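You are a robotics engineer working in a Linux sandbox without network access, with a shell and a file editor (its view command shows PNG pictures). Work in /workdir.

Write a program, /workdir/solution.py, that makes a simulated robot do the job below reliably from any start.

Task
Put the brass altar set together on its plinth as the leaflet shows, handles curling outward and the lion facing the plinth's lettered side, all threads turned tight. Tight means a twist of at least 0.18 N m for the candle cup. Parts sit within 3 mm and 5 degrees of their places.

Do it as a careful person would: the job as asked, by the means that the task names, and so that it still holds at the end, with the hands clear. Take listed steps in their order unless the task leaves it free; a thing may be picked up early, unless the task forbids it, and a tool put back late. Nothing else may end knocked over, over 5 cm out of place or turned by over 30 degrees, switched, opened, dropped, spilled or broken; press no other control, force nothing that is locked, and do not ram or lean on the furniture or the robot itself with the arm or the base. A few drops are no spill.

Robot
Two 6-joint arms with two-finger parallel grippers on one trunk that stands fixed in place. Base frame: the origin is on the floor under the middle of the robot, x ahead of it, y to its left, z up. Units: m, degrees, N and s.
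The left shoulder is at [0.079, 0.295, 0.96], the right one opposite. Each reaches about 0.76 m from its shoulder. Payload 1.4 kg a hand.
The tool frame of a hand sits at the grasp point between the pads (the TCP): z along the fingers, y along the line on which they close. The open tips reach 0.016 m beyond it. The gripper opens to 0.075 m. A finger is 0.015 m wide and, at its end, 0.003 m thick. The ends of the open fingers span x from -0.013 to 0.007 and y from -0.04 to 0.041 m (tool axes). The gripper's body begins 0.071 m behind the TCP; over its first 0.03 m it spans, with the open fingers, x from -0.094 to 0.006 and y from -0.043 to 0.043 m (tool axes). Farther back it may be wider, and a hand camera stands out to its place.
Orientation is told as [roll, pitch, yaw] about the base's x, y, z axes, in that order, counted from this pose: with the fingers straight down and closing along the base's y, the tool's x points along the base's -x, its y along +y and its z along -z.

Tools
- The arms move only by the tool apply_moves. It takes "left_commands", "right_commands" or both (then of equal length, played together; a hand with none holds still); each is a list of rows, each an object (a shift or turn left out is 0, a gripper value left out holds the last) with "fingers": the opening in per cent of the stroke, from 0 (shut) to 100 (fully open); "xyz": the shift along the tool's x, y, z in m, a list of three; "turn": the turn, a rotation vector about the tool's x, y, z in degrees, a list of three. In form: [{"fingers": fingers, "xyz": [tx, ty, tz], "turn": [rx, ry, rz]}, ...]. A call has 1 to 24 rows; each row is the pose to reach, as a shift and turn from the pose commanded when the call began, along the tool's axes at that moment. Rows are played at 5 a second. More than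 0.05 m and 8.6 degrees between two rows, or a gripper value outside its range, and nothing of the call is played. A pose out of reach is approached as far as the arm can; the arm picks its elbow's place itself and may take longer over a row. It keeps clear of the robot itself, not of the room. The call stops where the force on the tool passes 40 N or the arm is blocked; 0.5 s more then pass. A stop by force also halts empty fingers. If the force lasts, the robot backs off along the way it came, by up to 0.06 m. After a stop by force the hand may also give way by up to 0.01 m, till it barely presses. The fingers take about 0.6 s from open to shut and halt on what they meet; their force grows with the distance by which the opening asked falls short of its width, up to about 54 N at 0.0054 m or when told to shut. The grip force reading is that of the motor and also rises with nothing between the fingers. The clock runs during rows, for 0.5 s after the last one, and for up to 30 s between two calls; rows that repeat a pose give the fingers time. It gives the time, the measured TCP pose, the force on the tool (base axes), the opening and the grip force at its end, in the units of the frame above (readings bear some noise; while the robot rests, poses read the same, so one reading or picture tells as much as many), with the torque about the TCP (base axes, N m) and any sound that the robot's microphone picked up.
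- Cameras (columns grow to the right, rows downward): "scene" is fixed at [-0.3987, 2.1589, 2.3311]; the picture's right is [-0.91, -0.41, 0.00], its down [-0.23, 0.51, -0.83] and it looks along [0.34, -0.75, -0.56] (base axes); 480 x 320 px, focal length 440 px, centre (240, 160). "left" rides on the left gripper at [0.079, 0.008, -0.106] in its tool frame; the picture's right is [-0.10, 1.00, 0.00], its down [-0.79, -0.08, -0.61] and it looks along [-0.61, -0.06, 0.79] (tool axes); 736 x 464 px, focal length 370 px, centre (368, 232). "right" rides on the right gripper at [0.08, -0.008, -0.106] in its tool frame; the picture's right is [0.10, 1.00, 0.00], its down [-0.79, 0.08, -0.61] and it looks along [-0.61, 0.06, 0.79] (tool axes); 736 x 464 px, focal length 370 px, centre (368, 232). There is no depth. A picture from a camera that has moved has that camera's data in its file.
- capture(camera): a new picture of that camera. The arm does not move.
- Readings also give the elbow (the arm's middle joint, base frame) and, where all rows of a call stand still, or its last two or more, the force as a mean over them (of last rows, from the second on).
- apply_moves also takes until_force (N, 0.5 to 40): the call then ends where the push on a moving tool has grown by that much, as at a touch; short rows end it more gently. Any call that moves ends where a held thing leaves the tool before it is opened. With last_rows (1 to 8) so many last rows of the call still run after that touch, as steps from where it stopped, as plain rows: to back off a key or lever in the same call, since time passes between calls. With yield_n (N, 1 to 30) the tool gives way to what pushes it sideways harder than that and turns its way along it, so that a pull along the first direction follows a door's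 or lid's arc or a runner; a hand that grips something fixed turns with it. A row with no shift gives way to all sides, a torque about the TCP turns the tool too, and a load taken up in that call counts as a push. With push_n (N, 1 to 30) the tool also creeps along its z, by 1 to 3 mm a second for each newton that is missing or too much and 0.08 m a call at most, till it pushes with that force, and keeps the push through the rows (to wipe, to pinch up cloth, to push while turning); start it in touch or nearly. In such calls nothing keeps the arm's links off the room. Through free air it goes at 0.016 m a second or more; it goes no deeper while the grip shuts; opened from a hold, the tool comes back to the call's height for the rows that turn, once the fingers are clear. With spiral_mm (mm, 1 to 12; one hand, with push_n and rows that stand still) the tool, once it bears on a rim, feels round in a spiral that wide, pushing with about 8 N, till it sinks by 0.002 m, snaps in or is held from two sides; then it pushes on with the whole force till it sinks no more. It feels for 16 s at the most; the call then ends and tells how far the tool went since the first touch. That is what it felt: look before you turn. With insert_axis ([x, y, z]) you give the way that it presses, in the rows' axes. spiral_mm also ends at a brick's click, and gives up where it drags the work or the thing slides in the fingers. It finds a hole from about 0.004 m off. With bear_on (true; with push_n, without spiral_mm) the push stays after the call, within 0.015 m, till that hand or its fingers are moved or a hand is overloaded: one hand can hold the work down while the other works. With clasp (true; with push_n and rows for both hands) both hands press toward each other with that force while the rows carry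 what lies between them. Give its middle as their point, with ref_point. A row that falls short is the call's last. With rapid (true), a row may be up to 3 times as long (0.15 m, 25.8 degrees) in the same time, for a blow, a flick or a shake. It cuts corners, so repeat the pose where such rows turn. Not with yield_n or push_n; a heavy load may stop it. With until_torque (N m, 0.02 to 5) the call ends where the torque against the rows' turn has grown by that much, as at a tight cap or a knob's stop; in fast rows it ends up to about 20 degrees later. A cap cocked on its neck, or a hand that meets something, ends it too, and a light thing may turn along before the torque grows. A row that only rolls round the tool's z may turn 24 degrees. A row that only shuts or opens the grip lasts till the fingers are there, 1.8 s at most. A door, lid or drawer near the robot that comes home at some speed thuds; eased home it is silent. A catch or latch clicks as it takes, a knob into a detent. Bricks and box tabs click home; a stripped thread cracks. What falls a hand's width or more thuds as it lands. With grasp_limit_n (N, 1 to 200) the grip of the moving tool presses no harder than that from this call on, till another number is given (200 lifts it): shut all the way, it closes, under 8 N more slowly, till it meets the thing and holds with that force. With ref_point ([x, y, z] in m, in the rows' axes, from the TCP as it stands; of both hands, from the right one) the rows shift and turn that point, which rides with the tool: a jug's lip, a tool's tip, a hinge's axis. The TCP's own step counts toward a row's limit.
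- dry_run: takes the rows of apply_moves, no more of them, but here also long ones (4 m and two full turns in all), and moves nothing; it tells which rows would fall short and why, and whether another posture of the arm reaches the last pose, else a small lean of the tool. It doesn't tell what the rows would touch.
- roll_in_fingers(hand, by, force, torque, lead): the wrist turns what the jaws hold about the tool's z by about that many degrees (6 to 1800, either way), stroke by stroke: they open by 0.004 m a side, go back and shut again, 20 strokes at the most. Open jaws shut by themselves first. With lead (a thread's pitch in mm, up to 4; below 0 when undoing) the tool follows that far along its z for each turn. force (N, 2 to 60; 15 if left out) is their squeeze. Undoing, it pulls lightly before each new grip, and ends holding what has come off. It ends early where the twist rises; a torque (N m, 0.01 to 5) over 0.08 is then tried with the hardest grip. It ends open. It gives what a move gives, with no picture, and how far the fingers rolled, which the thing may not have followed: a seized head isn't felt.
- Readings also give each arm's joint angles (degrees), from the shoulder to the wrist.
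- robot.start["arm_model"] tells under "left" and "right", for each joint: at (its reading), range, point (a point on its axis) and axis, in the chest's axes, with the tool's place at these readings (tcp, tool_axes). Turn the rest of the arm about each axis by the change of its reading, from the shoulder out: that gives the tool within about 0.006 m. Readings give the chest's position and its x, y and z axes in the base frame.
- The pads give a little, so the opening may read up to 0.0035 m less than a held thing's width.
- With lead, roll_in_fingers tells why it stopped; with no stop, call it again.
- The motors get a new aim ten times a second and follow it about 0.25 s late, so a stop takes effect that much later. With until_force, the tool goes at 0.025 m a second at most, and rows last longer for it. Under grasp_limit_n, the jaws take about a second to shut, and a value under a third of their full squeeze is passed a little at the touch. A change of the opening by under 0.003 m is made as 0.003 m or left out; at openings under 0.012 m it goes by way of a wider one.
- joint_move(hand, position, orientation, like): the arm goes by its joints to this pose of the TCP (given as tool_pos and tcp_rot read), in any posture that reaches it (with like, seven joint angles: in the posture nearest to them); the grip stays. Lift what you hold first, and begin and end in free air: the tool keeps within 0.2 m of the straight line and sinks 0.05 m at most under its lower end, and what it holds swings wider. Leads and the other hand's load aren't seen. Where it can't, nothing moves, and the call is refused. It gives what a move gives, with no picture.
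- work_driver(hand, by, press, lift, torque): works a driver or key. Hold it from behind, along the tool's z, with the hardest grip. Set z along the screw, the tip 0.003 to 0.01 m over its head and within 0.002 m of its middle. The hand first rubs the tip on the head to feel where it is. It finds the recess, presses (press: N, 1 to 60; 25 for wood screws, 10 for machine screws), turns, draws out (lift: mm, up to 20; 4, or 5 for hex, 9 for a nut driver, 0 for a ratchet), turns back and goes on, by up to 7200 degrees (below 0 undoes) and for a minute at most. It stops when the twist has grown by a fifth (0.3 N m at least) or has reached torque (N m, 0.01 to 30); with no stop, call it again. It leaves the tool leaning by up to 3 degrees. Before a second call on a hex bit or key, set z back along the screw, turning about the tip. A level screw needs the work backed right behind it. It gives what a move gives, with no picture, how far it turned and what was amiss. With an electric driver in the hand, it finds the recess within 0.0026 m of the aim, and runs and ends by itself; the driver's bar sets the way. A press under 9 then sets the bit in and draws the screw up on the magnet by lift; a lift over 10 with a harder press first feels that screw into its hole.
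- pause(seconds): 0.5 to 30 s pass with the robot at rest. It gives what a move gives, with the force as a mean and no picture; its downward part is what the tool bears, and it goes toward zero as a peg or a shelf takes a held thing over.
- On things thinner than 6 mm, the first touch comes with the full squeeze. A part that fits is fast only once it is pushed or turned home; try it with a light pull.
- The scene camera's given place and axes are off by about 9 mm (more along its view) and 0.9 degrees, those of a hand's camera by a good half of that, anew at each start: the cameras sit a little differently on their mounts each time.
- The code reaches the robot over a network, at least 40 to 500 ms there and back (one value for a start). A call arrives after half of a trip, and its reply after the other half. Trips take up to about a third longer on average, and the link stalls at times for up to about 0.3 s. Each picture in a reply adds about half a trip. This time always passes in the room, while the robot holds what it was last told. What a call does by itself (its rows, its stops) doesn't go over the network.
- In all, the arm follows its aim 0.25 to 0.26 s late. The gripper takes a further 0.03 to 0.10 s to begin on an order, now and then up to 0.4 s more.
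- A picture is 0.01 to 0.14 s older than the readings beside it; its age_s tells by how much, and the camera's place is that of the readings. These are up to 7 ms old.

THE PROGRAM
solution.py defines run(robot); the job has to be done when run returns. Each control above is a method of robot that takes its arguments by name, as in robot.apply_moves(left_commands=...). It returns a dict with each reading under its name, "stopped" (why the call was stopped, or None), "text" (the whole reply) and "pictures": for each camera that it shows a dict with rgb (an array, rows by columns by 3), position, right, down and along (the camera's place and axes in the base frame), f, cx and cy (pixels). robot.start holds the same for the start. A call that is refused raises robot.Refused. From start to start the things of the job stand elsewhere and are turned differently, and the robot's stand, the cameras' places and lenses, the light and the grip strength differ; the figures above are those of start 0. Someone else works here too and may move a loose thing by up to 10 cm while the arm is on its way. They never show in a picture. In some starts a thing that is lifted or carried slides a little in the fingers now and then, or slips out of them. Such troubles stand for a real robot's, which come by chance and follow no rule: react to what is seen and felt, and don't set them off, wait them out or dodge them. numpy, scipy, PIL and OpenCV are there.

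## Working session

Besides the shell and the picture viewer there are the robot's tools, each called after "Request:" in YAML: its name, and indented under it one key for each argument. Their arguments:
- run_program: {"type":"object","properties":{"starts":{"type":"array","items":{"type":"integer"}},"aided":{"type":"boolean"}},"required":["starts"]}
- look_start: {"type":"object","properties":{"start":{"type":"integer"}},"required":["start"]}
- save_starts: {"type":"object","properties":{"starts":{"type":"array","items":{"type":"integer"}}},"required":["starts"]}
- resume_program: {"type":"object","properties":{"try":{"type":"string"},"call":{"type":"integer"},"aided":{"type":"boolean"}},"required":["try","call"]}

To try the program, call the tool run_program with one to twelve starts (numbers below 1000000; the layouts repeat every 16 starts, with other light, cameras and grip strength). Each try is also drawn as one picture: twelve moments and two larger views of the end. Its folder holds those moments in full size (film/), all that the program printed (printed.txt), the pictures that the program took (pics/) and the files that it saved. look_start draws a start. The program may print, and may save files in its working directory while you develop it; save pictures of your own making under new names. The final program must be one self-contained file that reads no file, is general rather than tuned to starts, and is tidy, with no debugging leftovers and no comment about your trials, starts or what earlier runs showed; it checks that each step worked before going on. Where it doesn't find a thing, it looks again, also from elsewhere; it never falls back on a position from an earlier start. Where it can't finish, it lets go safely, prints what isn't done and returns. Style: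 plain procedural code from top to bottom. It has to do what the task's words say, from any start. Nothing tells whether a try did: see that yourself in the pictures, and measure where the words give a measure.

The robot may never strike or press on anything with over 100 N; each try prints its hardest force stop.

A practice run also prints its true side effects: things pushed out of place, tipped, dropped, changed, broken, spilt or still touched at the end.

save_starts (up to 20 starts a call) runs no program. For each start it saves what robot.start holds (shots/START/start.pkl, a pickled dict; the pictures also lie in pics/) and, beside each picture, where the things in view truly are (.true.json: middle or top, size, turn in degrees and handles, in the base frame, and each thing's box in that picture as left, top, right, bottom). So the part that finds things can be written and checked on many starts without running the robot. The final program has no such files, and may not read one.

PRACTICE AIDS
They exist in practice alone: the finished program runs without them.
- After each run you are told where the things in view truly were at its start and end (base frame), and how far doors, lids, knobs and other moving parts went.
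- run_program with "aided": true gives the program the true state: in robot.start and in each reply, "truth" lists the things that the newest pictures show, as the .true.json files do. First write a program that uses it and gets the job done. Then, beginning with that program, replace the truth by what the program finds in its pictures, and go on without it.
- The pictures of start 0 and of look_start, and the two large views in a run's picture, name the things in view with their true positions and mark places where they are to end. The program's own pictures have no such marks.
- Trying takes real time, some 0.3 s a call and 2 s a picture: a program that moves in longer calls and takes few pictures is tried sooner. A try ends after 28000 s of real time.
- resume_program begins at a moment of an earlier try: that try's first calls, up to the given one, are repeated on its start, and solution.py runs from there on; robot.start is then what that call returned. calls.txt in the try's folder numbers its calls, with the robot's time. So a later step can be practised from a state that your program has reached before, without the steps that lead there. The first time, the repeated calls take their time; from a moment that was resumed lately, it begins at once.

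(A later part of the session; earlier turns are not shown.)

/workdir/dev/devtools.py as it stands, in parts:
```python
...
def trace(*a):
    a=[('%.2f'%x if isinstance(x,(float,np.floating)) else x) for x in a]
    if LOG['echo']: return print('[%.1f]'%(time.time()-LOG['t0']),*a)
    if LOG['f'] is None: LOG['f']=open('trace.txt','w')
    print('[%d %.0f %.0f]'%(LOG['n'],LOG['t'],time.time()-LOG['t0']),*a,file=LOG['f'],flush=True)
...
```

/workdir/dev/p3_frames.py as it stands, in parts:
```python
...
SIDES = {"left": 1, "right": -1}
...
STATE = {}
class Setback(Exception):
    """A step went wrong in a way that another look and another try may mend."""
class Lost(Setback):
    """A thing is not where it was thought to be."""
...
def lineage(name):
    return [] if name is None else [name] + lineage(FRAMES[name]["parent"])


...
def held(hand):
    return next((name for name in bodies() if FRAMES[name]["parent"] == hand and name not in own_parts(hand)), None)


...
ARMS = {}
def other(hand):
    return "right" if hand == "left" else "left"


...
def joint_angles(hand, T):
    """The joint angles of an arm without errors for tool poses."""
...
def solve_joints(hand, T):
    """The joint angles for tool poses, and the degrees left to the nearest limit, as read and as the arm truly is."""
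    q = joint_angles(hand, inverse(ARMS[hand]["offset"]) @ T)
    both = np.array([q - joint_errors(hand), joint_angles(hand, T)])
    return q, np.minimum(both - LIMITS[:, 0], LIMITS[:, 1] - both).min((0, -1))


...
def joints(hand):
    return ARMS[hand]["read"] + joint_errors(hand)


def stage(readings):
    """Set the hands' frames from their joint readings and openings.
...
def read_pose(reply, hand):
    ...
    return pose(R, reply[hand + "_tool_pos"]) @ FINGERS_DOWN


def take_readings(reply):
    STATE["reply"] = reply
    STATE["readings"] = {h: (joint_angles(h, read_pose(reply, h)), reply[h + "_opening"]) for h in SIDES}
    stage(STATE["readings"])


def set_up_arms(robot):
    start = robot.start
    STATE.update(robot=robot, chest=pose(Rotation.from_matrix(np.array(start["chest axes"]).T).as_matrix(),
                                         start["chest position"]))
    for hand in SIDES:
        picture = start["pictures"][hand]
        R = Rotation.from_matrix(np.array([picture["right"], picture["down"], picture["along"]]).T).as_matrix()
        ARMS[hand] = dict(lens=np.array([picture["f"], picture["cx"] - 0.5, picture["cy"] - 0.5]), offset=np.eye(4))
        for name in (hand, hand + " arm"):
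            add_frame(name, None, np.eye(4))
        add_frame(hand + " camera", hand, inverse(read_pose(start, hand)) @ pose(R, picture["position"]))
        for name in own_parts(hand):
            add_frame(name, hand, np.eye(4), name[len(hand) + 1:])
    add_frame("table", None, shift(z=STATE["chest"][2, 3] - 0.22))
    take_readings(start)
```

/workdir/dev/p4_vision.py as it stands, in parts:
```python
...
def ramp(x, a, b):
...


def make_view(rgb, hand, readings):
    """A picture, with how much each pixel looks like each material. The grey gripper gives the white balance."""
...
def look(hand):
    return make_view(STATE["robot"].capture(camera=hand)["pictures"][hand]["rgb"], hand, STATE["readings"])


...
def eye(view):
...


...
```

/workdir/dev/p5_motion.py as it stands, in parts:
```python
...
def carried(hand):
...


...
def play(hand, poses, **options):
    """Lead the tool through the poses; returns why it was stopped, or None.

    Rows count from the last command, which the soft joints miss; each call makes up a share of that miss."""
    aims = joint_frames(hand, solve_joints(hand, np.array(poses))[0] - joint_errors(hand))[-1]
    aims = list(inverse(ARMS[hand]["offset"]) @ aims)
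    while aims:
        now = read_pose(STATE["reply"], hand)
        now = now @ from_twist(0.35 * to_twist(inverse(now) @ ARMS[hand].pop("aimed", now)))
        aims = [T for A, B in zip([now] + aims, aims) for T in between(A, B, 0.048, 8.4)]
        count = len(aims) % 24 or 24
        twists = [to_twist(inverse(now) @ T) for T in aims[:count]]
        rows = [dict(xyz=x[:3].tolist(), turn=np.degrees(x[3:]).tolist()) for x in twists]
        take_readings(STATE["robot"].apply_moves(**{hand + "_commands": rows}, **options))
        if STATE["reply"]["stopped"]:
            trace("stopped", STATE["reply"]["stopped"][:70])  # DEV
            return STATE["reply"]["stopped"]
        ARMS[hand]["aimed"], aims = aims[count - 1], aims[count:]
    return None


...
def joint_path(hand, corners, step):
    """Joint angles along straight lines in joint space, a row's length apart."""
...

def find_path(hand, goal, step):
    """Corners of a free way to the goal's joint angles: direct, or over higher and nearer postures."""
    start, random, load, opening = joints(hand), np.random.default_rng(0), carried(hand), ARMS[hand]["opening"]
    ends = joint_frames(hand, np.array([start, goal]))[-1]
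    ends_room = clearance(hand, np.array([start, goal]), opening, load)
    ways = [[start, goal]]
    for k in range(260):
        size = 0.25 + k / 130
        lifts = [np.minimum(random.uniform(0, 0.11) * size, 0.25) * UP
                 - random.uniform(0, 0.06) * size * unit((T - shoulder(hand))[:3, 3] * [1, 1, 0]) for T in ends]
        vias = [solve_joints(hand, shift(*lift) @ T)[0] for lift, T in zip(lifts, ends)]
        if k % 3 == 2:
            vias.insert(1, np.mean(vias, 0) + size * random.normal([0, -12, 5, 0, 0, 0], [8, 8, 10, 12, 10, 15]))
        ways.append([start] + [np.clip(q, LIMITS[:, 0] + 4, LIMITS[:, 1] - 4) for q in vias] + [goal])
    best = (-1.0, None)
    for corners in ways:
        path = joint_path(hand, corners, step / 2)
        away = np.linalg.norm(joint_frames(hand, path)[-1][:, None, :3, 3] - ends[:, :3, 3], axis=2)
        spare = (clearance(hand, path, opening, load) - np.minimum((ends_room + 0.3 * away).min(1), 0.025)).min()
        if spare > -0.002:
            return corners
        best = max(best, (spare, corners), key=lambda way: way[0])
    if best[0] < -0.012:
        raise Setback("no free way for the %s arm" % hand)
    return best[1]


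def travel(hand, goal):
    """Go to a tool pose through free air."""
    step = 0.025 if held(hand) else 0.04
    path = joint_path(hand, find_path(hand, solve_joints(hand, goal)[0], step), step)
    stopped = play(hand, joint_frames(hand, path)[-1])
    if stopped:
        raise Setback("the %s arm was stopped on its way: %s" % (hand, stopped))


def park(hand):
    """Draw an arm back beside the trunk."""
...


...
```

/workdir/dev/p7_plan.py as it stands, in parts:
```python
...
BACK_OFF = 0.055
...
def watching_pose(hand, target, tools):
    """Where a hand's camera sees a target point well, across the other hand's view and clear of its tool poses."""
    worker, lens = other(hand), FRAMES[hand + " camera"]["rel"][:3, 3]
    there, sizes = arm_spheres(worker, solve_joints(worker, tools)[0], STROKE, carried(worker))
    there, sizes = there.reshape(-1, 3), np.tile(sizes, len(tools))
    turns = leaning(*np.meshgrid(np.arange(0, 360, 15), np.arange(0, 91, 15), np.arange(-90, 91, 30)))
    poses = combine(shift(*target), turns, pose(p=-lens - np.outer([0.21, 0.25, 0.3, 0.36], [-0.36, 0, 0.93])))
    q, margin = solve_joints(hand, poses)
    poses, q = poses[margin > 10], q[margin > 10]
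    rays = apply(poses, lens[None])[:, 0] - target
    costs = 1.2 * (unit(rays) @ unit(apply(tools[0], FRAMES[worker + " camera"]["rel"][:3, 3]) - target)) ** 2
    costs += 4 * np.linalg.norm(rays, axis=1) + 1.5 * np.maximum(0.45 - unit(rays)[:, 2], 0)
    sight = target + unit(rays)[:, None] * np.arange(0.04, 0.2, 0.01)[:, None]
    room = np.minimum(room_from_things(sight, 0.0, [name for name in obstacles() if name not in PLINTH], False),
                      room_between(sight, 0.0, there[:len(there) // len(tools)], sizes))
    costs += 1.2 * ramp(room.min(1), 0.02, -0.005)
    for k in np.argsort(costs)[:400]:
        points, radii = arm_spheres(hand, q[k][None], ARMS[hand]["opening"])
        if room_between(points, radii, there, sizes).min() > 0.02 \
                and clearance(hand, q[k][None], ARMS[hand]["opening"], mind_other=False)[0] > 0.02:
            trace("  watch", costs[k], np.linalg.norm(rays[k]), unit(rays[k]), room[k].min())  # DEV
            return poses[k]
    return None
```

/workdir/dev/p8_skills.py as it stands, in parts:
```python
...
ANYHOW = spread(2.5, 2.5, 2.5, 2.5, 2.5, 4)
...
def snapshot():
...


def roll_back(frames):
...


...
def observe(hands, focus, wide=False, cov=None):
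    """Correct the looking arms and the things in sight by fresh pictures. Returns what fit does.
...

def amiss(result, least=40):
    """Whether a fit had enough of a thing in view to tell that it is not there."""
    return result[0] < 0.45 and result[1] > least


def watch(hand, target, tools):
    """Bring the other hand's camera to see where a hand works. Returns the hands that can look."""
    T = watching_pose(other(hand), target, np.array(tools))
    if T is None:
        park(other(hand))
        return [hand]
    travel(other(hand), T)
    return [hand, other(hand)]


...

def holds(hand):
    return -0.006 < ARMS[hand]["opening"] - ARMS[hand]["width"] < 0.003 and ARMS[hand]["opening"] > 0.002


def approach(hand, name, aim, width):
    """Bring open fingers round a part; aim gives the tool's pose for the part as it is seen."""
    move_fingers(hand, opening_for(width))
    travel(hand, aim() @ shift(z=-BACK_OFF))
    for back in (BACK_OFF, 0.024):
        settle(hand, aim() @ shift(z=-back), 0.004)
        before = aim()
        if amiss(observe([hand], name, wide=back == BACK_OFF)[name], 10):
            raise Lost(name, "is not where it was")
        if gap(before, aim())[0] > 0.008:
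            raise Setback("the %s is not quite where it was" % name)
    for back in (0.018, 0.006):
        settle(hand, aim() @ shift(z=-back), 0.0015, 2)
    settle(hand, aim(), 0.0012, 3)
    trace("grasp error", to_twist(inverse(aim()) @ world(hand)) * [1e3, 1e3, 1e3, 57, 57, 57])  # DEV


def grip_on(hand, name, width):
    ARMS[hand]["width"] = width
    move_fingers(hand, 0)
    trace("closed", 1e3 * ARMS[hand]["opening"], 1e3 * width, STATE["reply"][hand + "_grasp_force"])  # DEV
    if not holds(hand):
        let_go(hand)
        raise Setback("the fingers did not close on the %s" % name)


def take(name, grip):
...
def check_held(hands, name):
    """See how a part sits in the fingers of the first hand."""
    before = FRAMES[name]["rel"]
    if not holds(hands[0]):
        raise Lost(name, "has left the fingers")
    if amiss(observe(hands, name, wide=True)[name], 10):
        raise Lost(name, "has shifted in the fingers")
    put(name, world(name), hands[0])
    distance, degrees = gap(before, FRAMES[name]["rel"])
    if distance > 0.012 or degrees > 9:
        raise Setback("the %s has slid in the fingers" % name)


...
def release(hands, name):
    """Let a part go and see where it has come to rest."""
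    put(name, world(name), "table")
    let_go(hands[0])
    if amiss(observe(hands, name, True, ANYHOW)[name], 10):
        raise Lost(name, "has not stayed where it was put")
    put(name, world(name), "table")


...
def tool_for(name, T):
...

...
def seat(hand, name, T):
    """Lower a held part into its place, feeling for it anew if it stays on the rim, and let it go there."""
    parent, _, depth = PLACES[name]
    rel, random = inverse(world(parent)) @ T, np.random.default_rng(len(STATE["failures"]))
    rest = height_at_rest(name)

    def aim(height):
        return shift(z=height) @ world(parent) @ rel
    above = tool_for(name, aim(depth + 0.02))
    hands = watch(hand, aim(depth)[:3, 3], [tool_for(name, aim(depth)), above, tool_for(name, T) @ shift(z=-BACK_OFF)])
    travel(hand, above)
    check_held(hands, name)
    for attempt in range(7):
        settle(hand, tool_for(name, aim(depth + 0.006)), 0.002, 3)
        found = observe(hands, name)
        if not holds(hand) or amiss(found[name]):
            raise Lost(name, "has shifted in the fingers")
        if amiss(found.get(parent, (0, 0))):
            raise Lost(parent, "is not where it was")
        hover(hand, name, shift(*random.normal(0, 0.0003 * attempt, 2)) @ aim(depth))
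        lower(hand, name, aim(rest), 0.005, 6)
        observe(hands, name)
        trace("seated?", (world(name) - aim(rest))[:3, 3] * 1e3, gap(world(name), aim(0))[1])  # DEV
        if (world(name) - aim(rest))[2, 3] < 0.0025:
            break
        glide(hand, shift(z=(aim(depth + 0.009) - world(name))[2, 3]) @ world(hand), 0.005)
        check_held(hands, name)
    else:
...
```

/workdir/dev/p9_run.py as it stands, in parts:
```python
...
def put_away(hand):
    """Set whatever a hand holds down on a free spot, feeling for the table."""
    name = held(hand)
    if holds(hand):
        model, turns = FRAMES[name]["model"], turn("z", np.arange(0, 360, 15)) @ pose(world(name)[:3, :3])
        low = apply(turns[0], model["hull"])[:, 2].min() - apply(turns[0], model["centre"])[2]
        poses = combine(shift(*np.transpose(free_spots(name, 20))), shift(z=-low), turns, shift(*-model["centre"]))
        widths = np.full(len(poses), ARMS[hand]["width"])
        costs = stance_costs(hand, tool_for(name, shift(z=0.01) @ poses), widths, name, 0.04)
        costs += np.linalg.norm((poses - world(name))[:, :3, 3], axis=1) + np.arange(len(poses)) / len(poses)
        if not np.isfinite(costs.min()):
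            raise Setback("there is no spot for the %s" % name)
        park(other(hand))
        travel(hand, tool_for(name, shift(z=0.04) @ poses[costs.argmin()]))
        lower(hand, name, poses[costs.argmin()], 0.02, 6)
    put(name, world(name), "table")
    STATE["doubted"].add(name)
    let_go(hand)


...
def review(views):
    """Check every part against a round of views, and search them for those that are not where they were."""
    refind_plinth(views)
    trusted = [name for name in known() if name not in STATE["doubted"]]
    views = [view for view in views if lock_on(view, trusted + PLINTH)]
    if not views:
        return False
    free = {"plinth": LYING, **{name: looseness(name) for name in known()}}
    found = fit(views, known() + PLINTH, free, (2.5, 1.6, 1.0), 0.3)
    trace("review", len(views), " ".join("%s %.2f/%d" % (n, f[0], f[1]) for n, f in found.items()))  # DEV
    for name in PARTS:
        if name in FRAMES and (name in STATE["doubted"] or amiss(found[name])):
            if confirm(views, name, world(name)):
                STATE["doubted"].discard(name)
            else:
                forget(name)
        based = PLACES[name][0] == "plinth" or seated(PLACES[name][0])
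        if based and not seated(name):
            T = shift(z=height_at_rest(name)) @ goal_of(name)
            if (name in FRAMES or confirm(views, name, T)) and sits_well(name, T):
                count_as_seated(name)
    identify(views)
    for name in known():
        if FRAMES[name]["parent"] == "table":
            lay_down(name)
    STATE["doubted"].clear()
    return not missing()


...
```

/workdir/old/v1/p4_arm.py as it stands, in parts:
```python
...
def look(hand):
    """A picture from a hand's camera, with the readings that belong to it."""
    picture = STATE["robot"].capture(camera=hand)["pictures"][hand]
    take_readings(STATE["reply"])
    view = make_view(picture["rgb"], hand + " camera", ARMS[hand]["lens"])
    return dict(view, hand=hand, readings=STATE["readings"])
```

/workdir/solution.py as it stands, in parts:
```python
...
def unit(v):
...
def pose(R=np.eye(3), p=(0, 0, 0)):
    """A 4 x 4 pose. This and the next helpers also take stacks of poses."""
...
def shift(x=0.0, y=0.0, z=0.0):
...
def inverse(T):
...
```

```bash
cd /workdir; python3 - <<'E'
import re
def sub(f,a,b,n=1):
    s=open(f).read(); assert s.count(a)>=1,(f,a); open(f,'w').write(s.replace(a,b) if n==0 else s.replace(a,b,n))
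sub('dev/p3_frames.py','''def take_readings(reply):
    STATE["reply"] = reply
    STATE["readings"] = {h: (joint_angles(h, read_pose(reply, h)), reply[h + "_opening"]) for h in SIDES}
    stage(STATE["readings"])
''','''def camera_pose(picture):
    axes = np.array([picture["right"], picture["down"], picture["along"]]).T
    return pose(Rotation.from_matrix(axes).as_matrix(), picture["position"])


def note_pose(hand, T):
    ARMS[hand]["pose"] = T
    STATE["readings"] = {**STATE["readings"], hand: (joint_angles(hand, T), STATE["reply"][hand + "_opening"])}
    stage(STATE["readings"])


def take_readings(reply):
    STATE["reply"] = reply
    for hand in SIDES:
        note_pose(hand, read_pose(reply, hand))
''')
sub('dev/p3_frames.py','''    STATE.update(robot=robot, chest=pose(Rotation.from_matrix(np.array(start["chest axes"]).T).as_matrix(),
                                         start["chest position"]))
''','''    axes = Rotation.from_matrix(np.array(start["chest axes"]).T).as_matrix()
    STATE.update(robot=robot, chest=pose(axes, start["chest position"]), readings={})
''')
sub('dev/p3_frames.py','''        R = Rotation.from_matrix(np.array([picture["right"], picture["down"], picture["along"]]).T).as_matrix()
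        ARMS[hand] = dict(lens=np.array([picture["f"], picture["cx"] - 0.5, picture["cy"] - 0.5]), offset=np.eye(4))
''','''        ARMS[hand] = dict(lens=np.array([picture["f"], picture["cx"] - 0.5, picture["cy"] - 0.5]), offset=np.eye(4),
                          mount=inverse(read_pose(start, hand)) @ camera_pose(picture))
''')
sub('dev/p3_frames.py','''inverse(read_pose(start, hand)) @ pose(R, picture["position"]))''','''ARMS[hand]["mount"])''')
sub('dev/p4_vision.py','''    return make_view(STATE["robot"].capture(camera=hand)["pictures"][hand]["rgb"], hand, STATE["readings"])
''','''    picture = STATE["robot"].capture(camera=hand)["pictures"][hand]
    note_pose(hand, camera_pose(picture) @ inverse(ARMS[hand]["mount"]))
    return make_view(picture["rgb"], hand, STATE["readings"])
''')
sub('dev/p5_motion.py','''        now = read_pose(STATE["reply"], hand)
''','''        now = ARMS[hand]["pose"]
''')
sub('dev/p5_motion.py','''def find_path(hand, goal, step):
    """Corners of a free way to the goal's joint angles: direct, or over higher and nearer postures."""
    start, random, load, opening = joints(hand), np.random.default_rng(0), carried(hand), ARMS[hand]["opening"]
''','''def find_path(hand, T):
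    """Joint angles along a free way to a tool pose, direct or over higher and nearer postures; or None."""
    start, random, load, opening = joints(hand), np.random.default_rng(0), carried(hand), ARMS[hand]["opening"]
    goal, step = solve_joints(hand, T)[0], 0.04 if load is None else 0.025
''')
sub('dev/p5_motion.py','''            return corners
        best = max(best, (spare, corners), key=lambda way: way[0])
    if best[0] < -0.012:
        raise Setback("no free way for the %s arm" % hand)
    return best[1]
''','''            return joint_path(hand, corners, step)
        best = max(best, (spare, corners), key=lambda way: way[0])
    return joint_path(hand, best[1], step) if best[0] > -0.012 else None
''')
sub('dev/p5_motion.py','''    step = 0.025 if held(hand) else 0.04
    path = joint_path(hand, find_path(hand, solve_joints(hand, goal)[0], step), step)
''','''    path = find_path(hand, goal)
    if path is None:
        raise Setback("no free way for the %s arm" % hand)
''')
sub('dev/p7_plan.py','''            trace("  watch", costs[k], np.linalg.norm(rays[k]), unit(rays[k]), room[k].min())  # DEV
            return poses[k]
    return None''','''            trace("  watch", costs[k], np.linalg.norm(rays[k]), unit(rays[k]), room[k].min())  # DEV
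            tried += 1
            if find_path(hand, poses[k]) is not None:
                return poses[k]
            if tried > 5:
                break
    return None''')
sub('dev/p7_plan.py','''    costs += 1.2 * ramp(room.min(1), 0.02, -0.005)
''','''    costs, tried = costs + 1.2 * ramp(room.min(1), 0.02, -0.005), 0
''')
f='dev/p8_skills.py'
sub(f,'''def amiss(result, least=40):
    """Whether a fit had enough of a thing in view to tell that it is not there."""
    return result[0] < 0.45 and result[1] > least
''','''def amiss(found, name, least=40):
    """Whether a fit had enough of a thing in view to tell that it is not there, nor what sits on it."""
    riders = [share for part, (share, count, _) in found.items() if name in lineage(part)[1:] and count > 25]
    return name in found and found[name][1] > least and max(riders + [found[name][0]]) < 0.45


def make_sure(hands, name, base=None, wide=False, cov=None):
    """Observe a part. It is lost, or what it is to sit on, if a second and wider look misses it too."""
    before = snapshot()
    for wider in (wide, True):
        found = observe(hands, name, wider, cov)
        if not amiss(found, name, 10) and not amiss(found, base):
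            return
        roll_back(before)
    raise Lost(name if amiss(found, name, 10) else base, "is not where it should be")
''')
sub(f,'''    if T is None:
        park(other(hand))
        return [hand]
''','''    if T is None:
        return [hand]
''')
sub(f,'''def holds(hand):
    return -0.006 < ARMS[hand]["opening"] - ARMS[hand]["width"] < 0.003 and ARMS[hand]["opening"] > 0.002
''','''def holds(hand):
    return abs(ARMS[hand]["opening"] - ARMS[hand]["width"]) < 0.0055 and ARMS[hand]["opening"] > 0.002
''')
sub(f,'''        if amiss(observe([hand], name, wide=back == BACK_OFF)[name], 10):
            raise Lost(name, "is not where it was")
''','''        make_sure([hand], name, wide=back == BACK_OFF)
''')
sub(f,'''        raise Setback("the fingers did not close on the %s" % name)
''','''        raise Setback("the fingers did not close on the %s" % name)
    ARMS[hand]["width"] = max(width, ARMS[hand]["opening"])
''')
sub(f,'''    if amiss(observe(hands, name, wide=True)[name], 10):
        raise Lost(name, "has shifted in the fingers")
''','''    make_sure(hands, name, wide=True)
''')
sub(f,'''    if amiss(observe(hands, name, True, ANYHOW)[name], 10):
        raise Lost(name, "has not stayed where it was put")
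''','''    make_sure(hands, name, wide=True, cov=ANYHOW)
''')
sub(f,'''    hands = watch(hand, aim(depth)[:3, 3], [tool_for(name, aim(depth)), above, tool_for(name, T) @ shift(z=-BACK_OFF)])
    travel(hand, above)
''','''    park(other(hand))
    travel(hand, above)
    hands = watch(hand, aim(depth)[:3, 3], [tool_for(name, aim(depth)), above, tool_for(name, T) @ shift(z=-BACK_OFF)])
''')
sub(f,'''        found = observe(hands, name)
        if not holds(hand) or amiss(found[name]):
            raise Lost(name, "has shifted in the fingers")
        if amiss(found.get(parent, (0, 0))):
            raise Lost(parent, "is not where it was")
''','''        if not holds(hand):
            raise Lost(name, "has left the fingers")
        make_sure(hands, name, parent)
''')
sub('dev/p9_run.py','amiss(found[name])','amiss(found, name)')
E
python3 dev/build.py go; python3 -c "import ast;ast.parse(open('solution.py').read())"; cd tmp; timeout 300 python3 t4.py 7 12
```

```text
7 11 censer: L0.1 w57 50>p50|ash cup: L0.3 w58 50>p50|h1: L2.3 w7 10>o44 R0.4 w14 5>p70|h2: L2.1 w11 19>p80|lid: L0.1 w20 50>p50|st1: R0.5 w25 40>p40|st2: L1.2 w24 70>p70|pan1: R0.3 w24 41>p40|pan2: L0.5 w24 50>p50|cup1: R0.4 w30 11>p80|cup2: L0.3 w30 4>p80
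12 22 censer: L0.0 w57 40>p40|ash cup: L0.2 w58 30>p30|h1: L2.1 w7 20>o39 R0.1 w14 3>p50|h2: L2.3 w7 20>o54 R0.4 w14 3>p50|lid: L1.1 w20 40>t40 R0.1 w20 50>p50|st1: R0.1 w16 40>p40|st2: R0.7 w25 60>p60|pan1: R0.3 w24 30>p30|pan2: R1.1 w24 50>p50|cup1: R0.3 w30 19>p60|cup2: L0.6 w30 26>p60
```

Request:
run_program:
  starts: [23,28]

```text
start 23: the program ran to its end; ended at 1773 s after 1166 calls; force stops 0; side effects: none; picture: runs/024_start23/film.png
truly, at the start (base frame, m): wooden plinth middle [0.625, 0.071, 0.757], turned -105.0 degrees; brass censer middle [0.484, 0.435, 0.788], turned -174.0 degrees; copper ash cup middle [0.32, 0.285, 0.763], turned -56.0 degrees; lion lid middle [0.416, 0.289, 0.771], turned -161.0 degrees; curled handle middle [0.561, 0.336, 0.747], turned -62.0 degrees; brass candlestick middle [0.612, -0.173, 0.806], turned 24.0 degrees; drip pan middle [0.378, -0.159, 0.748], turned 6.0 degrees; curled handle middle [0.38, -0.008, 0.747], turned 133.0 degrees; brass candlestick middle [0.604, -0.334, 0.806], turned -141.0 degrees; drip pan middle [0.399, -0.436, 0.748], turned -165.0 degrees; candle cup middle [0.404, 0.08, 0.755], turned 166.0 degrees; candle cup middle [0.524, -0.226, 0.755], turned 140.0 degrees
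truly, at the end (base frame, m): wooden plinth middle [0.625, 0.071, 0.757], turned -105.0 degrees; brass censer middle [0.625, 0.072, 0.815], turned -104.0 degrees; copper ash cup middle [0.626, 0.072, 0.853], turned -13.0 degrees; lion lid middle [0.627, 0.072, 0.899], turned -106.0 degrees; curled handle middle [0.639, 0.125, 0.86], turned 74.0 degrees; brass candlestick middle [0.658, 0.197, 0.832], turned 74.0 degrees; drip pan middle [0.659, 0.197, 0.879], turned 63.0 degrees; curled handle middle [0.611, 0.019, 0.86], turned -105.0 degrees; brass candlestick middle [0.592, -0.054, 0.832], turned -106.0 degrees; drip pan middle [0.591, -0.054, 0.879], turned -173.0 degrees; candle cup middle [0.658, 0.197, 0.905], turned -169.0 degrees; candle cup middle [0.592, -0.054, 0.905], turned 155.0 degrees
Setback: the handle 2 is not where it should be
Setback: the handle 2 is not where it should be
Setback: the handle 2 is not where it should be
Setback: the handle 2 does not go into its place
Setback: the handle 2 does not sit well
Setback: the candlestick 2 does not go into its place
The altar set is put together.

start 28: the program crashed; ended at 100 s after 61 calls; force stops 0; side effects: none; picture: runs/024_start28/film.png
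truly, at the start (base frame, m): wooden plinth middle [0.466, 0.085, 0.757], turned -90.0 degrees; brass censer middle [0.553, 0.438, 0.788], turned 51.0 degrees; copper ash cup middle [0.354, 0.301, 0.763], turned -13.0 degrees; lion lid middle [0.612, 0.31, 0.771], turned 89.0 degrees; curled handle middle [0.27, 0.301, 0.747], turned 2.0 degrees; brass candlestick middle [0.578, -0.273, 0.806], turned -6.0 degrees; drip pan middle [0.33, -0.191, 0.748], turned -48.0 degrees; curled handle middle [0.336, 0.43, 0.747], turned 46.0 degrees; brass candlestick middle [0.318, -0.288, 0.806], turned 174.0 degrees; drip pan middle [0.583, -0.157, 0.748], turned 83.0 degrees; candle cup middle [0.613, 0.153, 0.755], turned -95.0 degrees; candle cup middle [0.331, -0.044, 0.755], turned -79.0 degrees
truly, at the end (base frame, m): wooden plinth middle [0.466, 0.085, 0.757], turned -90.0 degrees; brass censer middle [0.63, 0.466, 0.788], turned 53.0 degrees; copper ash cup middle [0.354, 0.301, 0.763], turned -13.0 degrees; lion lid middle [0.612, 0.31, 0.771], turned 89.0 degrees; curled handle middle [0.27, 0.301, 0.747], turned 2.0 degrees; brass candlestick middle [0.578, -0.273, 0.806], turned -6.0 degrees; drip pan middle [0.33, -0.191, 0.748], turned -48.0 degrees; curled handle middle [0.336, 0.43, 0.747], turned 46.0 degrees; brass candlestick middle [0.318, -0.288, 0.806], turned 174.0 degrees; drip pan middle [0.583, -0.157, 0.748], turned 83.0 degrees; candle cup middle [0.613, 0.153, 0.755], turned -95.0 degrees; candle cup middle [0.331, -0.044, 0.755], turned -79.0 degrees
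Setback: the censer is not where it should be
Traceback (most recent call last):
  File "solution.py", line 2108, in run
    survey()
    ~~~~~~^^
  File "solution.py", line 2046, in survey
    if not review(look_round("left", attempt) + look_round("right", attempt)):
           ~~~~~~^^^^^^^^^^^^^^^^^^^^^^^^^^^^^^^^^^^^^^^^^^^^^^^^^^^^^^^^^^^^
  File "solution.py", line 2019, in review
    if name in FRAMES and (name in STATE["doubted"] or amiss(found, name)):
                                                       ~~~~~^^^^^^^^^^^^^
  File "solution.py", line 1694, in amiss
    riders = [share for part, (share, count, _) in found.items() if name in lineage(part)[1:] and count > 25]
                                                                            ~~~~~~~^^^^^^
  File "solution.py", line 416, in lineage
    return [] if name is None else [name] + lineage(FRAMES[name]["parent"])
                                                    ~~~~~~^^^^^^
KeyError: 'censer'
```

View /workdir/runs/024_start23/film.png

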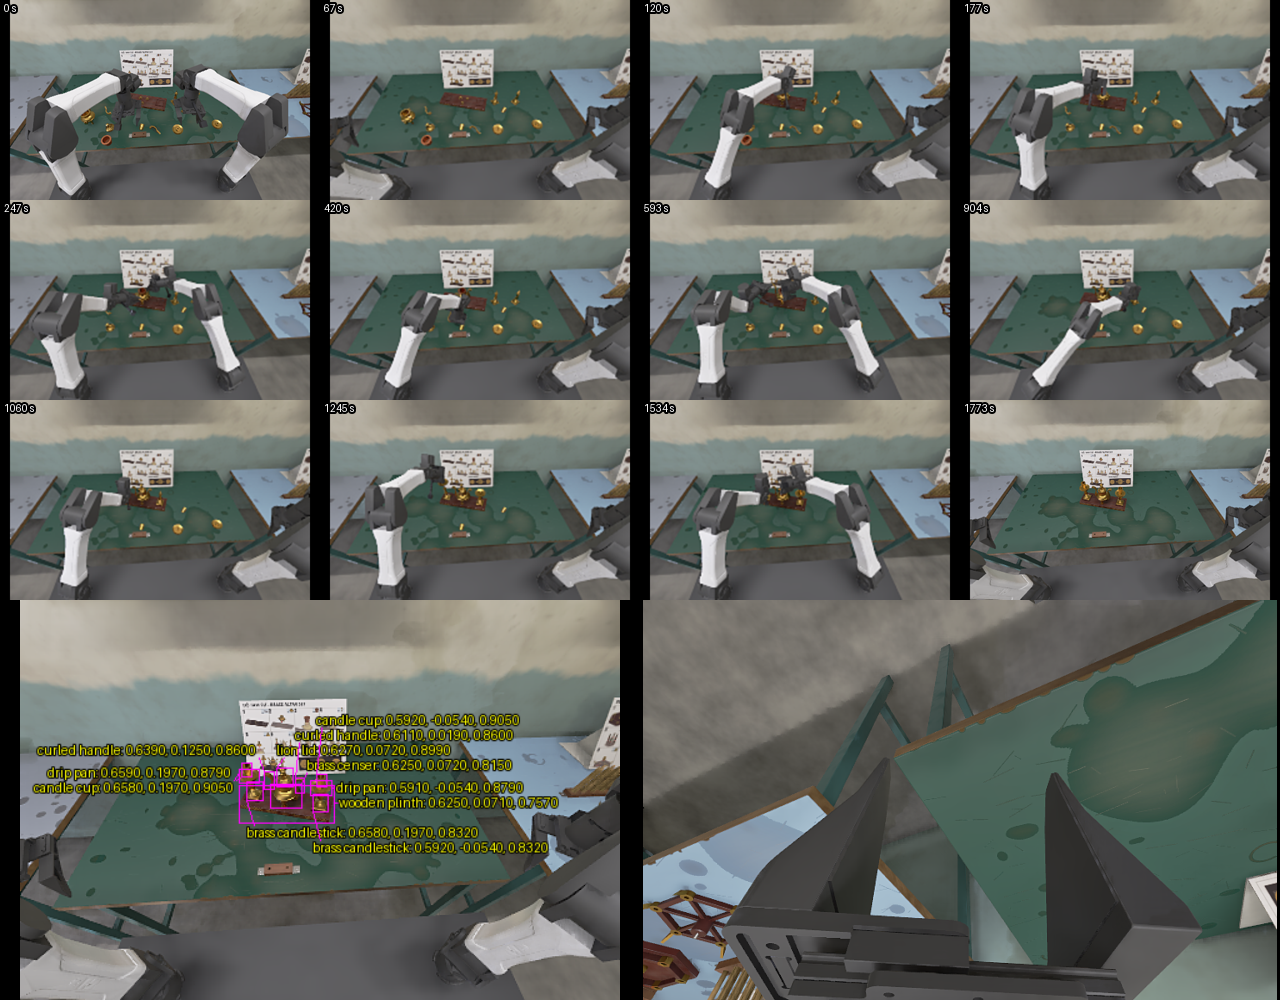

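```bash
cd /workdir; grep -v -e '  see' -e hover -e '  try' -e sight -e '  lock' -e CK -e stopped -e lowered -e 'grasp error' -e closed -e watch runs/024_start23/trace.txt | cut -c1-170
```

```text
[28 34 42] plinth 5 [  0.98 588.     0.94   0.65 504.     0.74]
[28 34 43] leaflet 0.74 [0.89 0.03] -4.00
[28 34 43] block 0.79 [0.35 0.1 ] -92.00
[28 34 58] calibrated 12 [ 0.05  0.15  0.03  3.85 -0.84 -0.86] [ 0.    0.2   0.04  5.18  0.93 -2.26] [0.95 0.97 0.95 0.95 0.96 0.98 0.98 0.99 0.99 0.68]
[28 34 76] calibrated 12 [ 0.11  0.2   0.04  3.82 -0.85 -0.82] [ 0.07  0.14  0.04  5.2   0.93 -2.21] [0.95 0.97 0.97 0.96 0.95 0.97 0.96 0.98 0.98 0.98 0.99 0.99 0.68]
[28 34 83] calibrated 12 [ 0.11  0.19  0.04  3.82 -0.85 -0.83] [ 0.06  0.14  0.04  5.2   0.93 -2.22] [0.95 0.97 0.97 0.96 0.95 0.96 0.97 0.98 0.98 0.98 0.99 0.99 0.68]
[28 34 83] leaflet 0.85 [0.89 0.03] 0.00
[28 34 84] block 0.80 [0.36 0.1 ] -92.00
[28 34 84] MOVE censer left place 0.12 57.00 49.98 50.00
[60 108 154] seated? [-0.24  0.4  -0.57] 1.77
[65 112 162] PLACED censer [0.76 1.35]
[65 112 162] MOVE ash cup left place 0.33 58.00 50.09 50.00
[92 159 223] seated? [0.91 0.24 0.13] 0.20
[97 164 231] PLACED ash cup [0.65 0.03]
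[97 164 236] MOVE handle 1 left other hand 2.21 7.20 9.63 44.29
[126 215 290] MOVE handle 1 right place 0.26 14.00 45.54 69.60
[140 238 335] seated? [ 0.45  0.79 13.1 ] 0.81
[156 255 368] seated? [-0.33  1.62 13.68] 0.59
[169 270 399] seated? [ 5.08  5.23 15.03] 3.24
[185 286 429] seated? [ 1.43  1.14 13.83] 0.91
[197 299 455] seated? [0.24 0.07 2.26] 0.76
[202 304 464] PLACED handle 1 [0.56 0.25]
[202 304 470] MOVE handle 2 left place 2.13 11.20 8.96 84.91
[248 376 549] review 12 censer 0.90/494 ash cup 0.85/120 handle 1 0.79/206 handle 2 0.96/487 lid 0.96/404 candlestick 1 0.96/802 candlestick 2 0.96/747 drip pan 1 0.97/22
[248 376 549]   confirm handle 2 0.97 480 0.88
[248 376 554] MOVE handle 2 left place 2.08 11.20 8.90 84.50
[295 455 634] review 12 censer 0.90/511 ash cup 0.93/101 handle 1 0.82/234 handle 2 0.73/460 lid 0.95/318 candlestick 1 0.95/749 candlestick 2 0.98/670 drip pan 1 0.93/19
[295 455 634]   confirm handle 2 0.97 461 0.84
[295 455 639] MOVE handle 2 left place 2.10 11.20 8.90 84.36
[341 535 730] review 12 censer 0.88/528 ash cup 0.81/122 handle 1 0.84/197 handle 2 0.92/577 lid 0.93/514 candlestick 1 0.95/629 candlestick 2 0.96/793 drip pan 1 0.97/35
[341 535 731]   confirm handle 2 0.97 576 0.86
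[341 535 735] MOVE handle 2 left place 2.13 11.20 8.90 84.33
[369 599 819] seated? [-1.66  0.33 12.07] 0.96
[383 615 849] seated? [-1.19 -0.11 12.49] 2.56
[400 633 885] seated? [-1.29  0.3  12.3 ] 0.97
[413 645 911] seated? [-0.78  0.31 13.58] 0.62
[429 662 945] seated? [ 4.41 -4.6  14.56] 3.61
[443 676 973] seated? [-2.17  0.87 12.21] 0.35
[457 692 1002] seated? [-1.47 -0.19 12.31] 5.78
[460 694 1015] MOVE handle 2 left place 1.75 11.20 89.31 89.61
[475 725 1060] seated? [-0.93  1.21 12.15] 2.19
[485 736 1084] seated? [0.25 0.27 0.98] 0.82
[490 740 1095] PLACED handle 2 [1.01 3.67]
[490 740 1098] MOVE handle 2 left place 1.76 11.20 65.87 67.29
[517 782 1153] seated? [-0.99  0.68  1.7 ] 1.78
[522 786 1161] PLACED handle 2 [1.92 1.56]
[522 786 1162] MOVE lid left place 0.14 20.00 50.00 49.83
[546 827 1215] seated? [ 1.46 -0.6  -0.58] 0.96
[551 832 1225] PLACED lid [1.51 0.48]
[551 832 1225] MOVE candlestick 1 right place 0.53 25.00 40.00 39.75
[577 879 1284] seated? [-0.92 -0.65  0.9 ] 0.95
[582 884 1295] PLACED candlestick 1 [0.81 0.25]
[582 884 1295] MOVE candlestick 2 left place 1.24 24.00 69.97 69.72
[612 944 1376] seated? [ 4.62 -0.96  2.91] 1.20
[630 962 1413] seated? [ 1.98 -1.08  2.6 ] 0.85
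[643 975 1442] seated? [ 2.39 -0.38  2.5 ] 1.19
[658 990 1470] seated? [ 4.93 -0.38  8.03] 1.98
[677 1009 1511] seated? [10.2  -2.53  4.95] 2.26
[693 1027 1548] seated? [12.36 -3.96  6.93] 3.79
[711 1043 1582] seated? [ 2.64 -1.44  2.77] 2.96
[714 1046 1591] MOVE candlestick 2 left place 0.25 24.00 71.40 70.24
[731 1086 1656] seated? [ 4.27 -1.57  3.04] 2.51
[747 1102 1692] seated? [10.1  -1.31  7.41] 2.71
[761 1117 1720] seated? [ 1.   -0.54  3.54] 1.54
[776 1132 1751] seated? [ 3.67 -0.41  2.84] 1.52
[789 1146 1777] seated? [ 3.63 -0.19  6.94] 1.66
[808 1164 1802] seated? [ 1.7  -0.45  1.1 ] 1.85
[813 1168 1809] PLACED candlestick 2 [1.42 1.26]
[813 1168 1810] MOVE drip pan 1 right place 0.33 23.80 40.00 39.75
[840 1215 1857] seated? [0.92 0.17 1.52] 0.51
[845 1220 1863] PLACED drip pan 1 [1.03 0.09]
[845 1220 1864] MOVE drip pan 2 left place 0.50 23.80 50.00 49.70
[874 1267 1913] seated? [ 0.64  0.16 -0.13] 0.81
[879 1272 1924] PLACED drip pan 2 [0.91 0.58]
[879 1272 1924] MOVE candle cup 1 right place 0.41 29.50 11.10 80.00
[905 1315 1968] seated? [ 2.41 -0.05  5.01] 2.76
[917 1327 1988] seated? [1.95 1.11 4.5 ] 2.75
[928 1337 2009] seated? [ 0.4   0.58 -0.21] 0.53
[933 1342 2017] PLACED candle cup 1 [1.03 0.83]
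[933 1342 2017] SCREW right 140 80.00
[946 1371 2048]   stroke 0 0.00 [-2.8, -2.8, 0.8]
[954 1384 2064]   stroke 1 0.02 [-1.6, -2.6, -0.3]
[959 1396 2081]   stroke 2 0.01 [-1.5, -3.2, 1.2]
[965 1408 2099]   stroke 3 0.01 [-1.1, -3.9, -0.3]
[969 1418 2117]   stroke 4 0.05 [-1.6, -2.4, 0.7]
[975 1432 2138]   stroke 5 0.03 [-2.0, -3.1, 0.0]
[981 1444 2160]   stroke 6 0.04 [-3.0, -3.8, -0.2]
[985 1455 2180]   stroke 7 0.01 [-2.0, -3.0, 2.6]
[992 1468 2202]   stroke 8 0.05 [-0.2, -0.6, -0.3]
[996 1479 2219]   stroke 9 0.04 [-1.3, -2.2, 3.6]
[1002 1491 2235]   twist 2 0.07 0.03
[1003 1492 2237]   twist 4 0.12 0.03
[1004 1493 2239]   twist 6 0.28 0.03
[1005 1493 2240]   twist 8 0.41 0.03
[1005 1493 2240]   stroke 10 0.04 [-4.4, -3.1, 0.8]
[1010 1498 2244] SCREWED candle cup 1 True 0.07
[1010 1498 2245] MOVE candle cup 2 left place 0.35 29.50 3.78 79.72
[1037 1539 2290] seated? [0.99 0.51 4.25] 2.28
[1049 1552 2318] seated? [-0.44 -0.14 -0.18] 0.14
[1054 1557 2328] PLACED candle cup 2 [0.25 0.99]
[1054 1557 2328] SCREW left 116 60.00
[1071 1587 2358]   stroke 0 0.07 [-4.3, -1.6, 0.2]
[1077 1599 2378]   stroke 1 0.02 [-4.7, -3.1, -0.5]
[1083 1610 2392]   stroke 2 0.05 [-3.5, -1.0, 0.0]
[1087 1621 2407]   stroke 3 0.03 [-3.9, -2.5, 0.7]
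[1092 1632 2428]   stroke 4 0.09 [-3.3, -2.5, 0.6]
[1096 1642 2446]   stroke 5 0.03 [-3.7, -1.9, 0.5]
[1102 1656 2469]   stroke 6 0.05 [-4.4, -2.7, 0.5]
[1106 1666 2487]   stroke 7 0.03 [-3.8, -3.0, -0.1]
[1110 1676 2505]   stroke 8 0.04 [-3.6, -1.8, -0.5]
[1115 1686 2522]   stroke 9 0.05 [-3.5, -0.5, 0.5]
[1120 1696 2538]   stroke 10 0.06 [-4.4, -1.9, 0.9]
[1124 1708 2561]   stroke 11 0.06 [-4.1, -2.7, -0.3]
[1129 1719 2587]   twist 2 0.03 0.05
[1130 1720 2590]   twist 4 0.26 0.05
[1131 1721 2592]   twist 6 0.31 0.05
[1132 1722 2595]   twist 8 0.40 0.05
[1133 1722 2597]   twist 10 0.45 0.05
[1133 1722 2597]   stroke 12 0.06 [-5.4, -2.9, -0.5]
[1138 1726 2603] SCREWED candle cup 2 True 0.75
[1165 1758 2645] review 10 censer 0.88/561 ash cup 0.73/34 handle 1 0.82/110 handle 2 0.92/358 lid 0.92/244 candlestick 1 0.92/389 candlestick 2 0.93/320 drip pan 1 0.90/
```

```bash
cd /workdir; awk '{n=substr($1,2)+0} n>=598&&n<=660' runs/024_start23/trace.txt | sed 's/censer.*plinth/…/' | cut -c1-200; awk '$1>=604&&$1<=630' runs/024_start23/calls.log | cut -c1-200
```

```text
[600 931 1355]   see [1.21 1.21 1.21 1.21] … 0.26/83 rings 0.72/50 [ 0.15  0.18  0.12  0.14  0.06 -0.17] [-0.16  0.45 -0.    0.18 -0.45 -0.7 ] [-0.16  1.3   0.17 -0.52 -1.21  0.42]
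[603 936 1362]   see [1.31] … 0.30/85 rings 0.69/49 [ 0.14  0.18  0.08  0.08  0.02 -0.07] [-0.16  0.42  0.03  0.21 -0.46 -0.71] [-0.32  0.17  0.69  0.51 -0.83  0.21]
[604 937 1364]   hover [ 1.05 -1.17  3.5 ] 0.51
[605 938 1365]   hover [ 1.91 -0.74  3.7 ] 0.54
[606 939 1366]   hover [ 0.92 -1.31  1.5 ] 0.40
[607 940 1366]   hover [-0.06 -0.77  0.41] 0.37
[608 941 1367]   hover [-0.12  0.24  1.38] 0.24
[609 942 1371] stopped stopped in row 5 (left hand): the force on the tool changed by as much
[609 942 1371] lowered [1.55 0.53 1.34] [0.9, -0.6, -2.0]
[610 944 1374] stopped stopped in row 3 (left hand): the force on the tool changed by as much
[610 944 1374] lowered [2.93 0.67 0.15] [-1.8, -0.6, 1.2]
[612 944 1376]   see [1.18] … 0.16/60 rings 0.87/49 [ 0.3   0.22 -0.24 -0.08  0.08 -0.31] [-0.37  0.27 -0.02 -0.19 -0.42  0.34] [-0.3   0.26  0.    0.01 -0.42  0.11]
[612 944 1376] seated? [ 4.62 -0.96  2.91] 1.20
[615 946 1386]   see [1.17 1.16 1.15 1.15] … 0.13/60 rings 0.79/49 [ 0.31  0.34 -0.09 -0.03  0.11 -0.41] [-0.47  0.23 -0.02 -0.18 -0.47  0.41] [-0.8   0.2   1.95  0.59 -1.78  0.23]
[620 953 1399]   see [1.3] … 0.25/64 rings 0.71/48 [0.12 0.28 0.11 0.08 0.01 0.01] [-0.21  0.44  0.04  0.27 -0.51 -0.74] [-0.35 -0.4   1.2  -0.56 -0.59 -0.46]
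[621 955 1401]   hover [-1.59  0.18  3.03] 0.41
[622 956 1402]   hover [-1.44  0.45  2.85] 0.39
[623 956 1403]   hover [-1.34  0.45  2.85] 0.39
[624 957 1404]   hover [ 0.85 -0.19  1.22] 0.17
[625 958 1405]   hover [ 1.08 -0.02  1.71] 0.27
[626 959 1405]   hover [ 0.2  -0.55  0.62] 0.13
[627 960 1407] stopped stopped in row 3 (left hand): the force on the tool changed by as much
[627 960 1407] lowered [-0.81 -0.31  2.53] [0.4, 0.4, -1.0]
[628 962 1410] stopped stopped in row 3 (left hand): the force on the tool changed by as much
[628 962 1410] lowered [-0.19 -0.17 -1.76] [-0.8, -0.1, 1.6]
[630 962 1413]   see [1.2] … 0.27/60 rings 0.79/50 [ 0.27  0.17 -0.19 -0.07  0.13 -0.38] [-0.45  0.25 -0.02 -0.13 -0.45  0.28] [-0.6  -0.21  1.22 -0.17 -0.65 -0.18]
[630 962 1413] seated? [ 1.98 -1.08  2.6 ] 0.85
[633 964 1422]   see [1.23 1.19 1.17 1.21] … 0.24/60 rings 0.81/50 [ 0.25  0.28 -0.02  0.03  0.22 -0.48] [-0.31  0.31 -0.01 -0.05 -0.47  0.08] [-0.91 -0.42  1.82 -0.22 -0.25 -0.27]
[638 971 1435]   see [1.29] … 0.38/77 rings 0.85/49 [ 0.17  0.24  0.03  0.06  0.19 -0.46] [-0.28  0.36  0.    0.   -0.46 -0.14] [-0.89 -0.28  2.12  1.6  -1.91  0.37]
[639 973 1437]   hover [ 1.98 -0.34  7.84] 0.91
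[640 974 1438]   hover [ 0.2  -0.11  2.85] 0.04
[641 975 1440] lowered [2.45 1.13 0.18] [-3.8, 0.8, 1.7]
[643 975 1442]   see [1.25] … 0.27/60 rings 0.92/48 [ 0.23  0.07 -0.02 -0.01  0.14 -0.31] [-0.37  0.27 -0.   -0.09 -0.46  0.22] [-0.12 -0.03  0.75  0.85 -1.47  0.2 ]
[643 975 1442] seated? [ 2.39 -0.38  2.5 ] 1.19
[646 978 1451]   see [1.21 1.27 1.19 1.17] … 0.23/63 rings 0.80/48 [ 0.28  0.28 -0.06  0.04  0.26 -0.53] [-0.18  0.31  0.02 -0.   -0.44  0.01] [-0.37  0.22  0.12 -0.26 -0.3  -0.08]
[651 984 1459]   see [1.29] … 0.24/60 rings 0.69/49 [0.06 0.35 0.09 0.09 0.01 0.  ] [-0.19  0.43  0.06  0.27 -0.5  -0.75] [ 0.5  -0.17  0.06 -0.17 -0.51 -0.18]
[652 986 1461]   hover [ 2.54 -0.95  7.32] 0.83
[653 986 1462]   hover [ 1.42 -0.13  6.43] 0.52
[654 987 1462]   hover [-0.03 -0.35  2.15] 0.31
[655 989 1465] stopped stopped in row 5 (left hand): the force on the tool changed by as much
[655 989 1465] lowered [2.91 1.42 2.52] [1.8, 1.1, -2.3]
[656 990 1467] stopped stopped in row 3 (left hand): the force on the tool changed by as much
[656 990 1467] lowered [3.79 1.51 1.93] [0.0, -0.5, -0.6]
[658 990 1469]   see [1.21] … 0.17/62 rings 0.85/49 [ 0.2   0.2  -0.33 -0.06  0.08 -0.37] [-0.1   0.31  0.04 -0.09 -0.35  0.14] [ 0.3  -0.13 -2.5   1.06  2.25  0.41]
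[658 990 1470] seated? [ 4.93 -0.38  8.03] 1.98
604 left 1 [-2.8, 0.6, -2.3] [-0.02, -0.01, 0.0] [17.8, 40.1, 0.0, 100.0, -31.4, 121.6, 14.4] 0.023 
605 left 1 [-2.7, 1.1, -2.0] [0.01, -0.04, -0.04] [17.7, 40.2, 0.0, 99.8, -31.1, 121.6, 14.6] 0.023 
606 left 1 [-2.1, 1.2, -3.2] [-0.04, -0.03, -0.02] [17.8, 40.4, 0.0, 99.8, -31.1, 121.6, 14.6] 0.023 
607 left 1 [1.1, 0.0, -2.8] [-0.01, 0.02, 0.0] [17.7, 40.4, 0.0, 100.0, -31.1, 121.6, 14.6] 0.023 
608 left 1 [-1.7, 1.0, -3.1] [-0.04, -0.01, 0.0] [17.9, 40.4, 0.0, 99.7, -30.9, 122.2, 14.5] 0.023 
609 left 5 [0.9, -0.6, -2.0] [0.0, -0.13, 0.04] [18.0, 41.6, 0.0, 99.8, -32.5, 122.7, 14.3] 0.023 stopped in row 5 (left hand): the force on the tool changed 
610 left 3 [-1.8, -0.6, 1.2] [0.08, 0.05, -0.02] [18.0, 42.0, 0.0, 100.0, -33.5, 122.8, 14.2] 0.023 stopped in row 3 (left hand): the force on the tool changed 
613 left 3 [1.7, -0.6, -5.1] [-0.02, -0.19, 0.08] [18.0, 41.0, 0.0, 99.5, -30.6, 122.6, 14.6] 0.023 
616 left 1 [2.3, -1.7, -4.8] [-0.04, -0.04, 0.04] [17.5, 39.6, 0.0, 99.5, -28.1, 121.5, 15.2] 0.023 
617 left 1 [-0.4, 0.1, -4.0] [-0.05, -0.07, 0.01] [17.6, 39.5, 0.0, 98.9, -26.9, 121.5, 15.2] 0.023 
618 left 1 [2.0, 0.4, -3.0] [0.01, 0.04, 0.01] [17.5, 39.6, 0.0, 98.6, -27.0, 121.5, 15.2] 0.023 
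621 left 1 [0.8, 0.1, -3.0] [-0.05, 0.04, 0.02] [17.5, 39.6, 0.0, 98.6, -27.2, 120.8, 14.9] 0.023 
622 left 1 [-1.9, 0.8, -1.7] [-0.02, 0.04, 0.01] [17.5, 39.7, 0.0, 98.6, -27.4, 120.8, 14.4] 0.023 
623 left 1 [-3.2, 0.8, -2.6] [-0.01, 0.06, -0.02] [17.5, 39.7, 0.0, 98.6, -27.4, 120.8, 14.4] 0.023 
624 left 1 [-2.1, 0.7, -2.2] [0.01, 0.0, -0.03] [17.5, 40.1, 0.0, 98.5, -28.2, 120.8, 14.4] 0.023 
625 left 1 [0.9, -0.4, -2.5] [0.02, 0.02, -0.04] [17.4, 40.1, 0.0, 98.6, -28.3, 120.8, 14.6] 0.023 
626 left 1 [-0.1, 0.3, -1.9] [-0.02, 0.05, -0.02] [17.5, 40.1, 0.0, 98.7, -28.3, 120.8, 14.6] 0.023 
627 left 5 [0.4, 0.4, -1.0] [-0.04, -0.05, 0.07] [17.5, 40.7, 0.0, 98.7, -28.4, 120.7, 14.5] 0.023 stopped in row 3 (left hand): the force on the tool changed 
628 left 3 [-0.8, -0.1, 1.6] [0.04, 0.05, -0.05] [17.6, 41.2, 0.0, 99.0, -29.5, 120.8, 14.5] 0.023 stopped in row 3 (left hand): the force on the tool changed 
```

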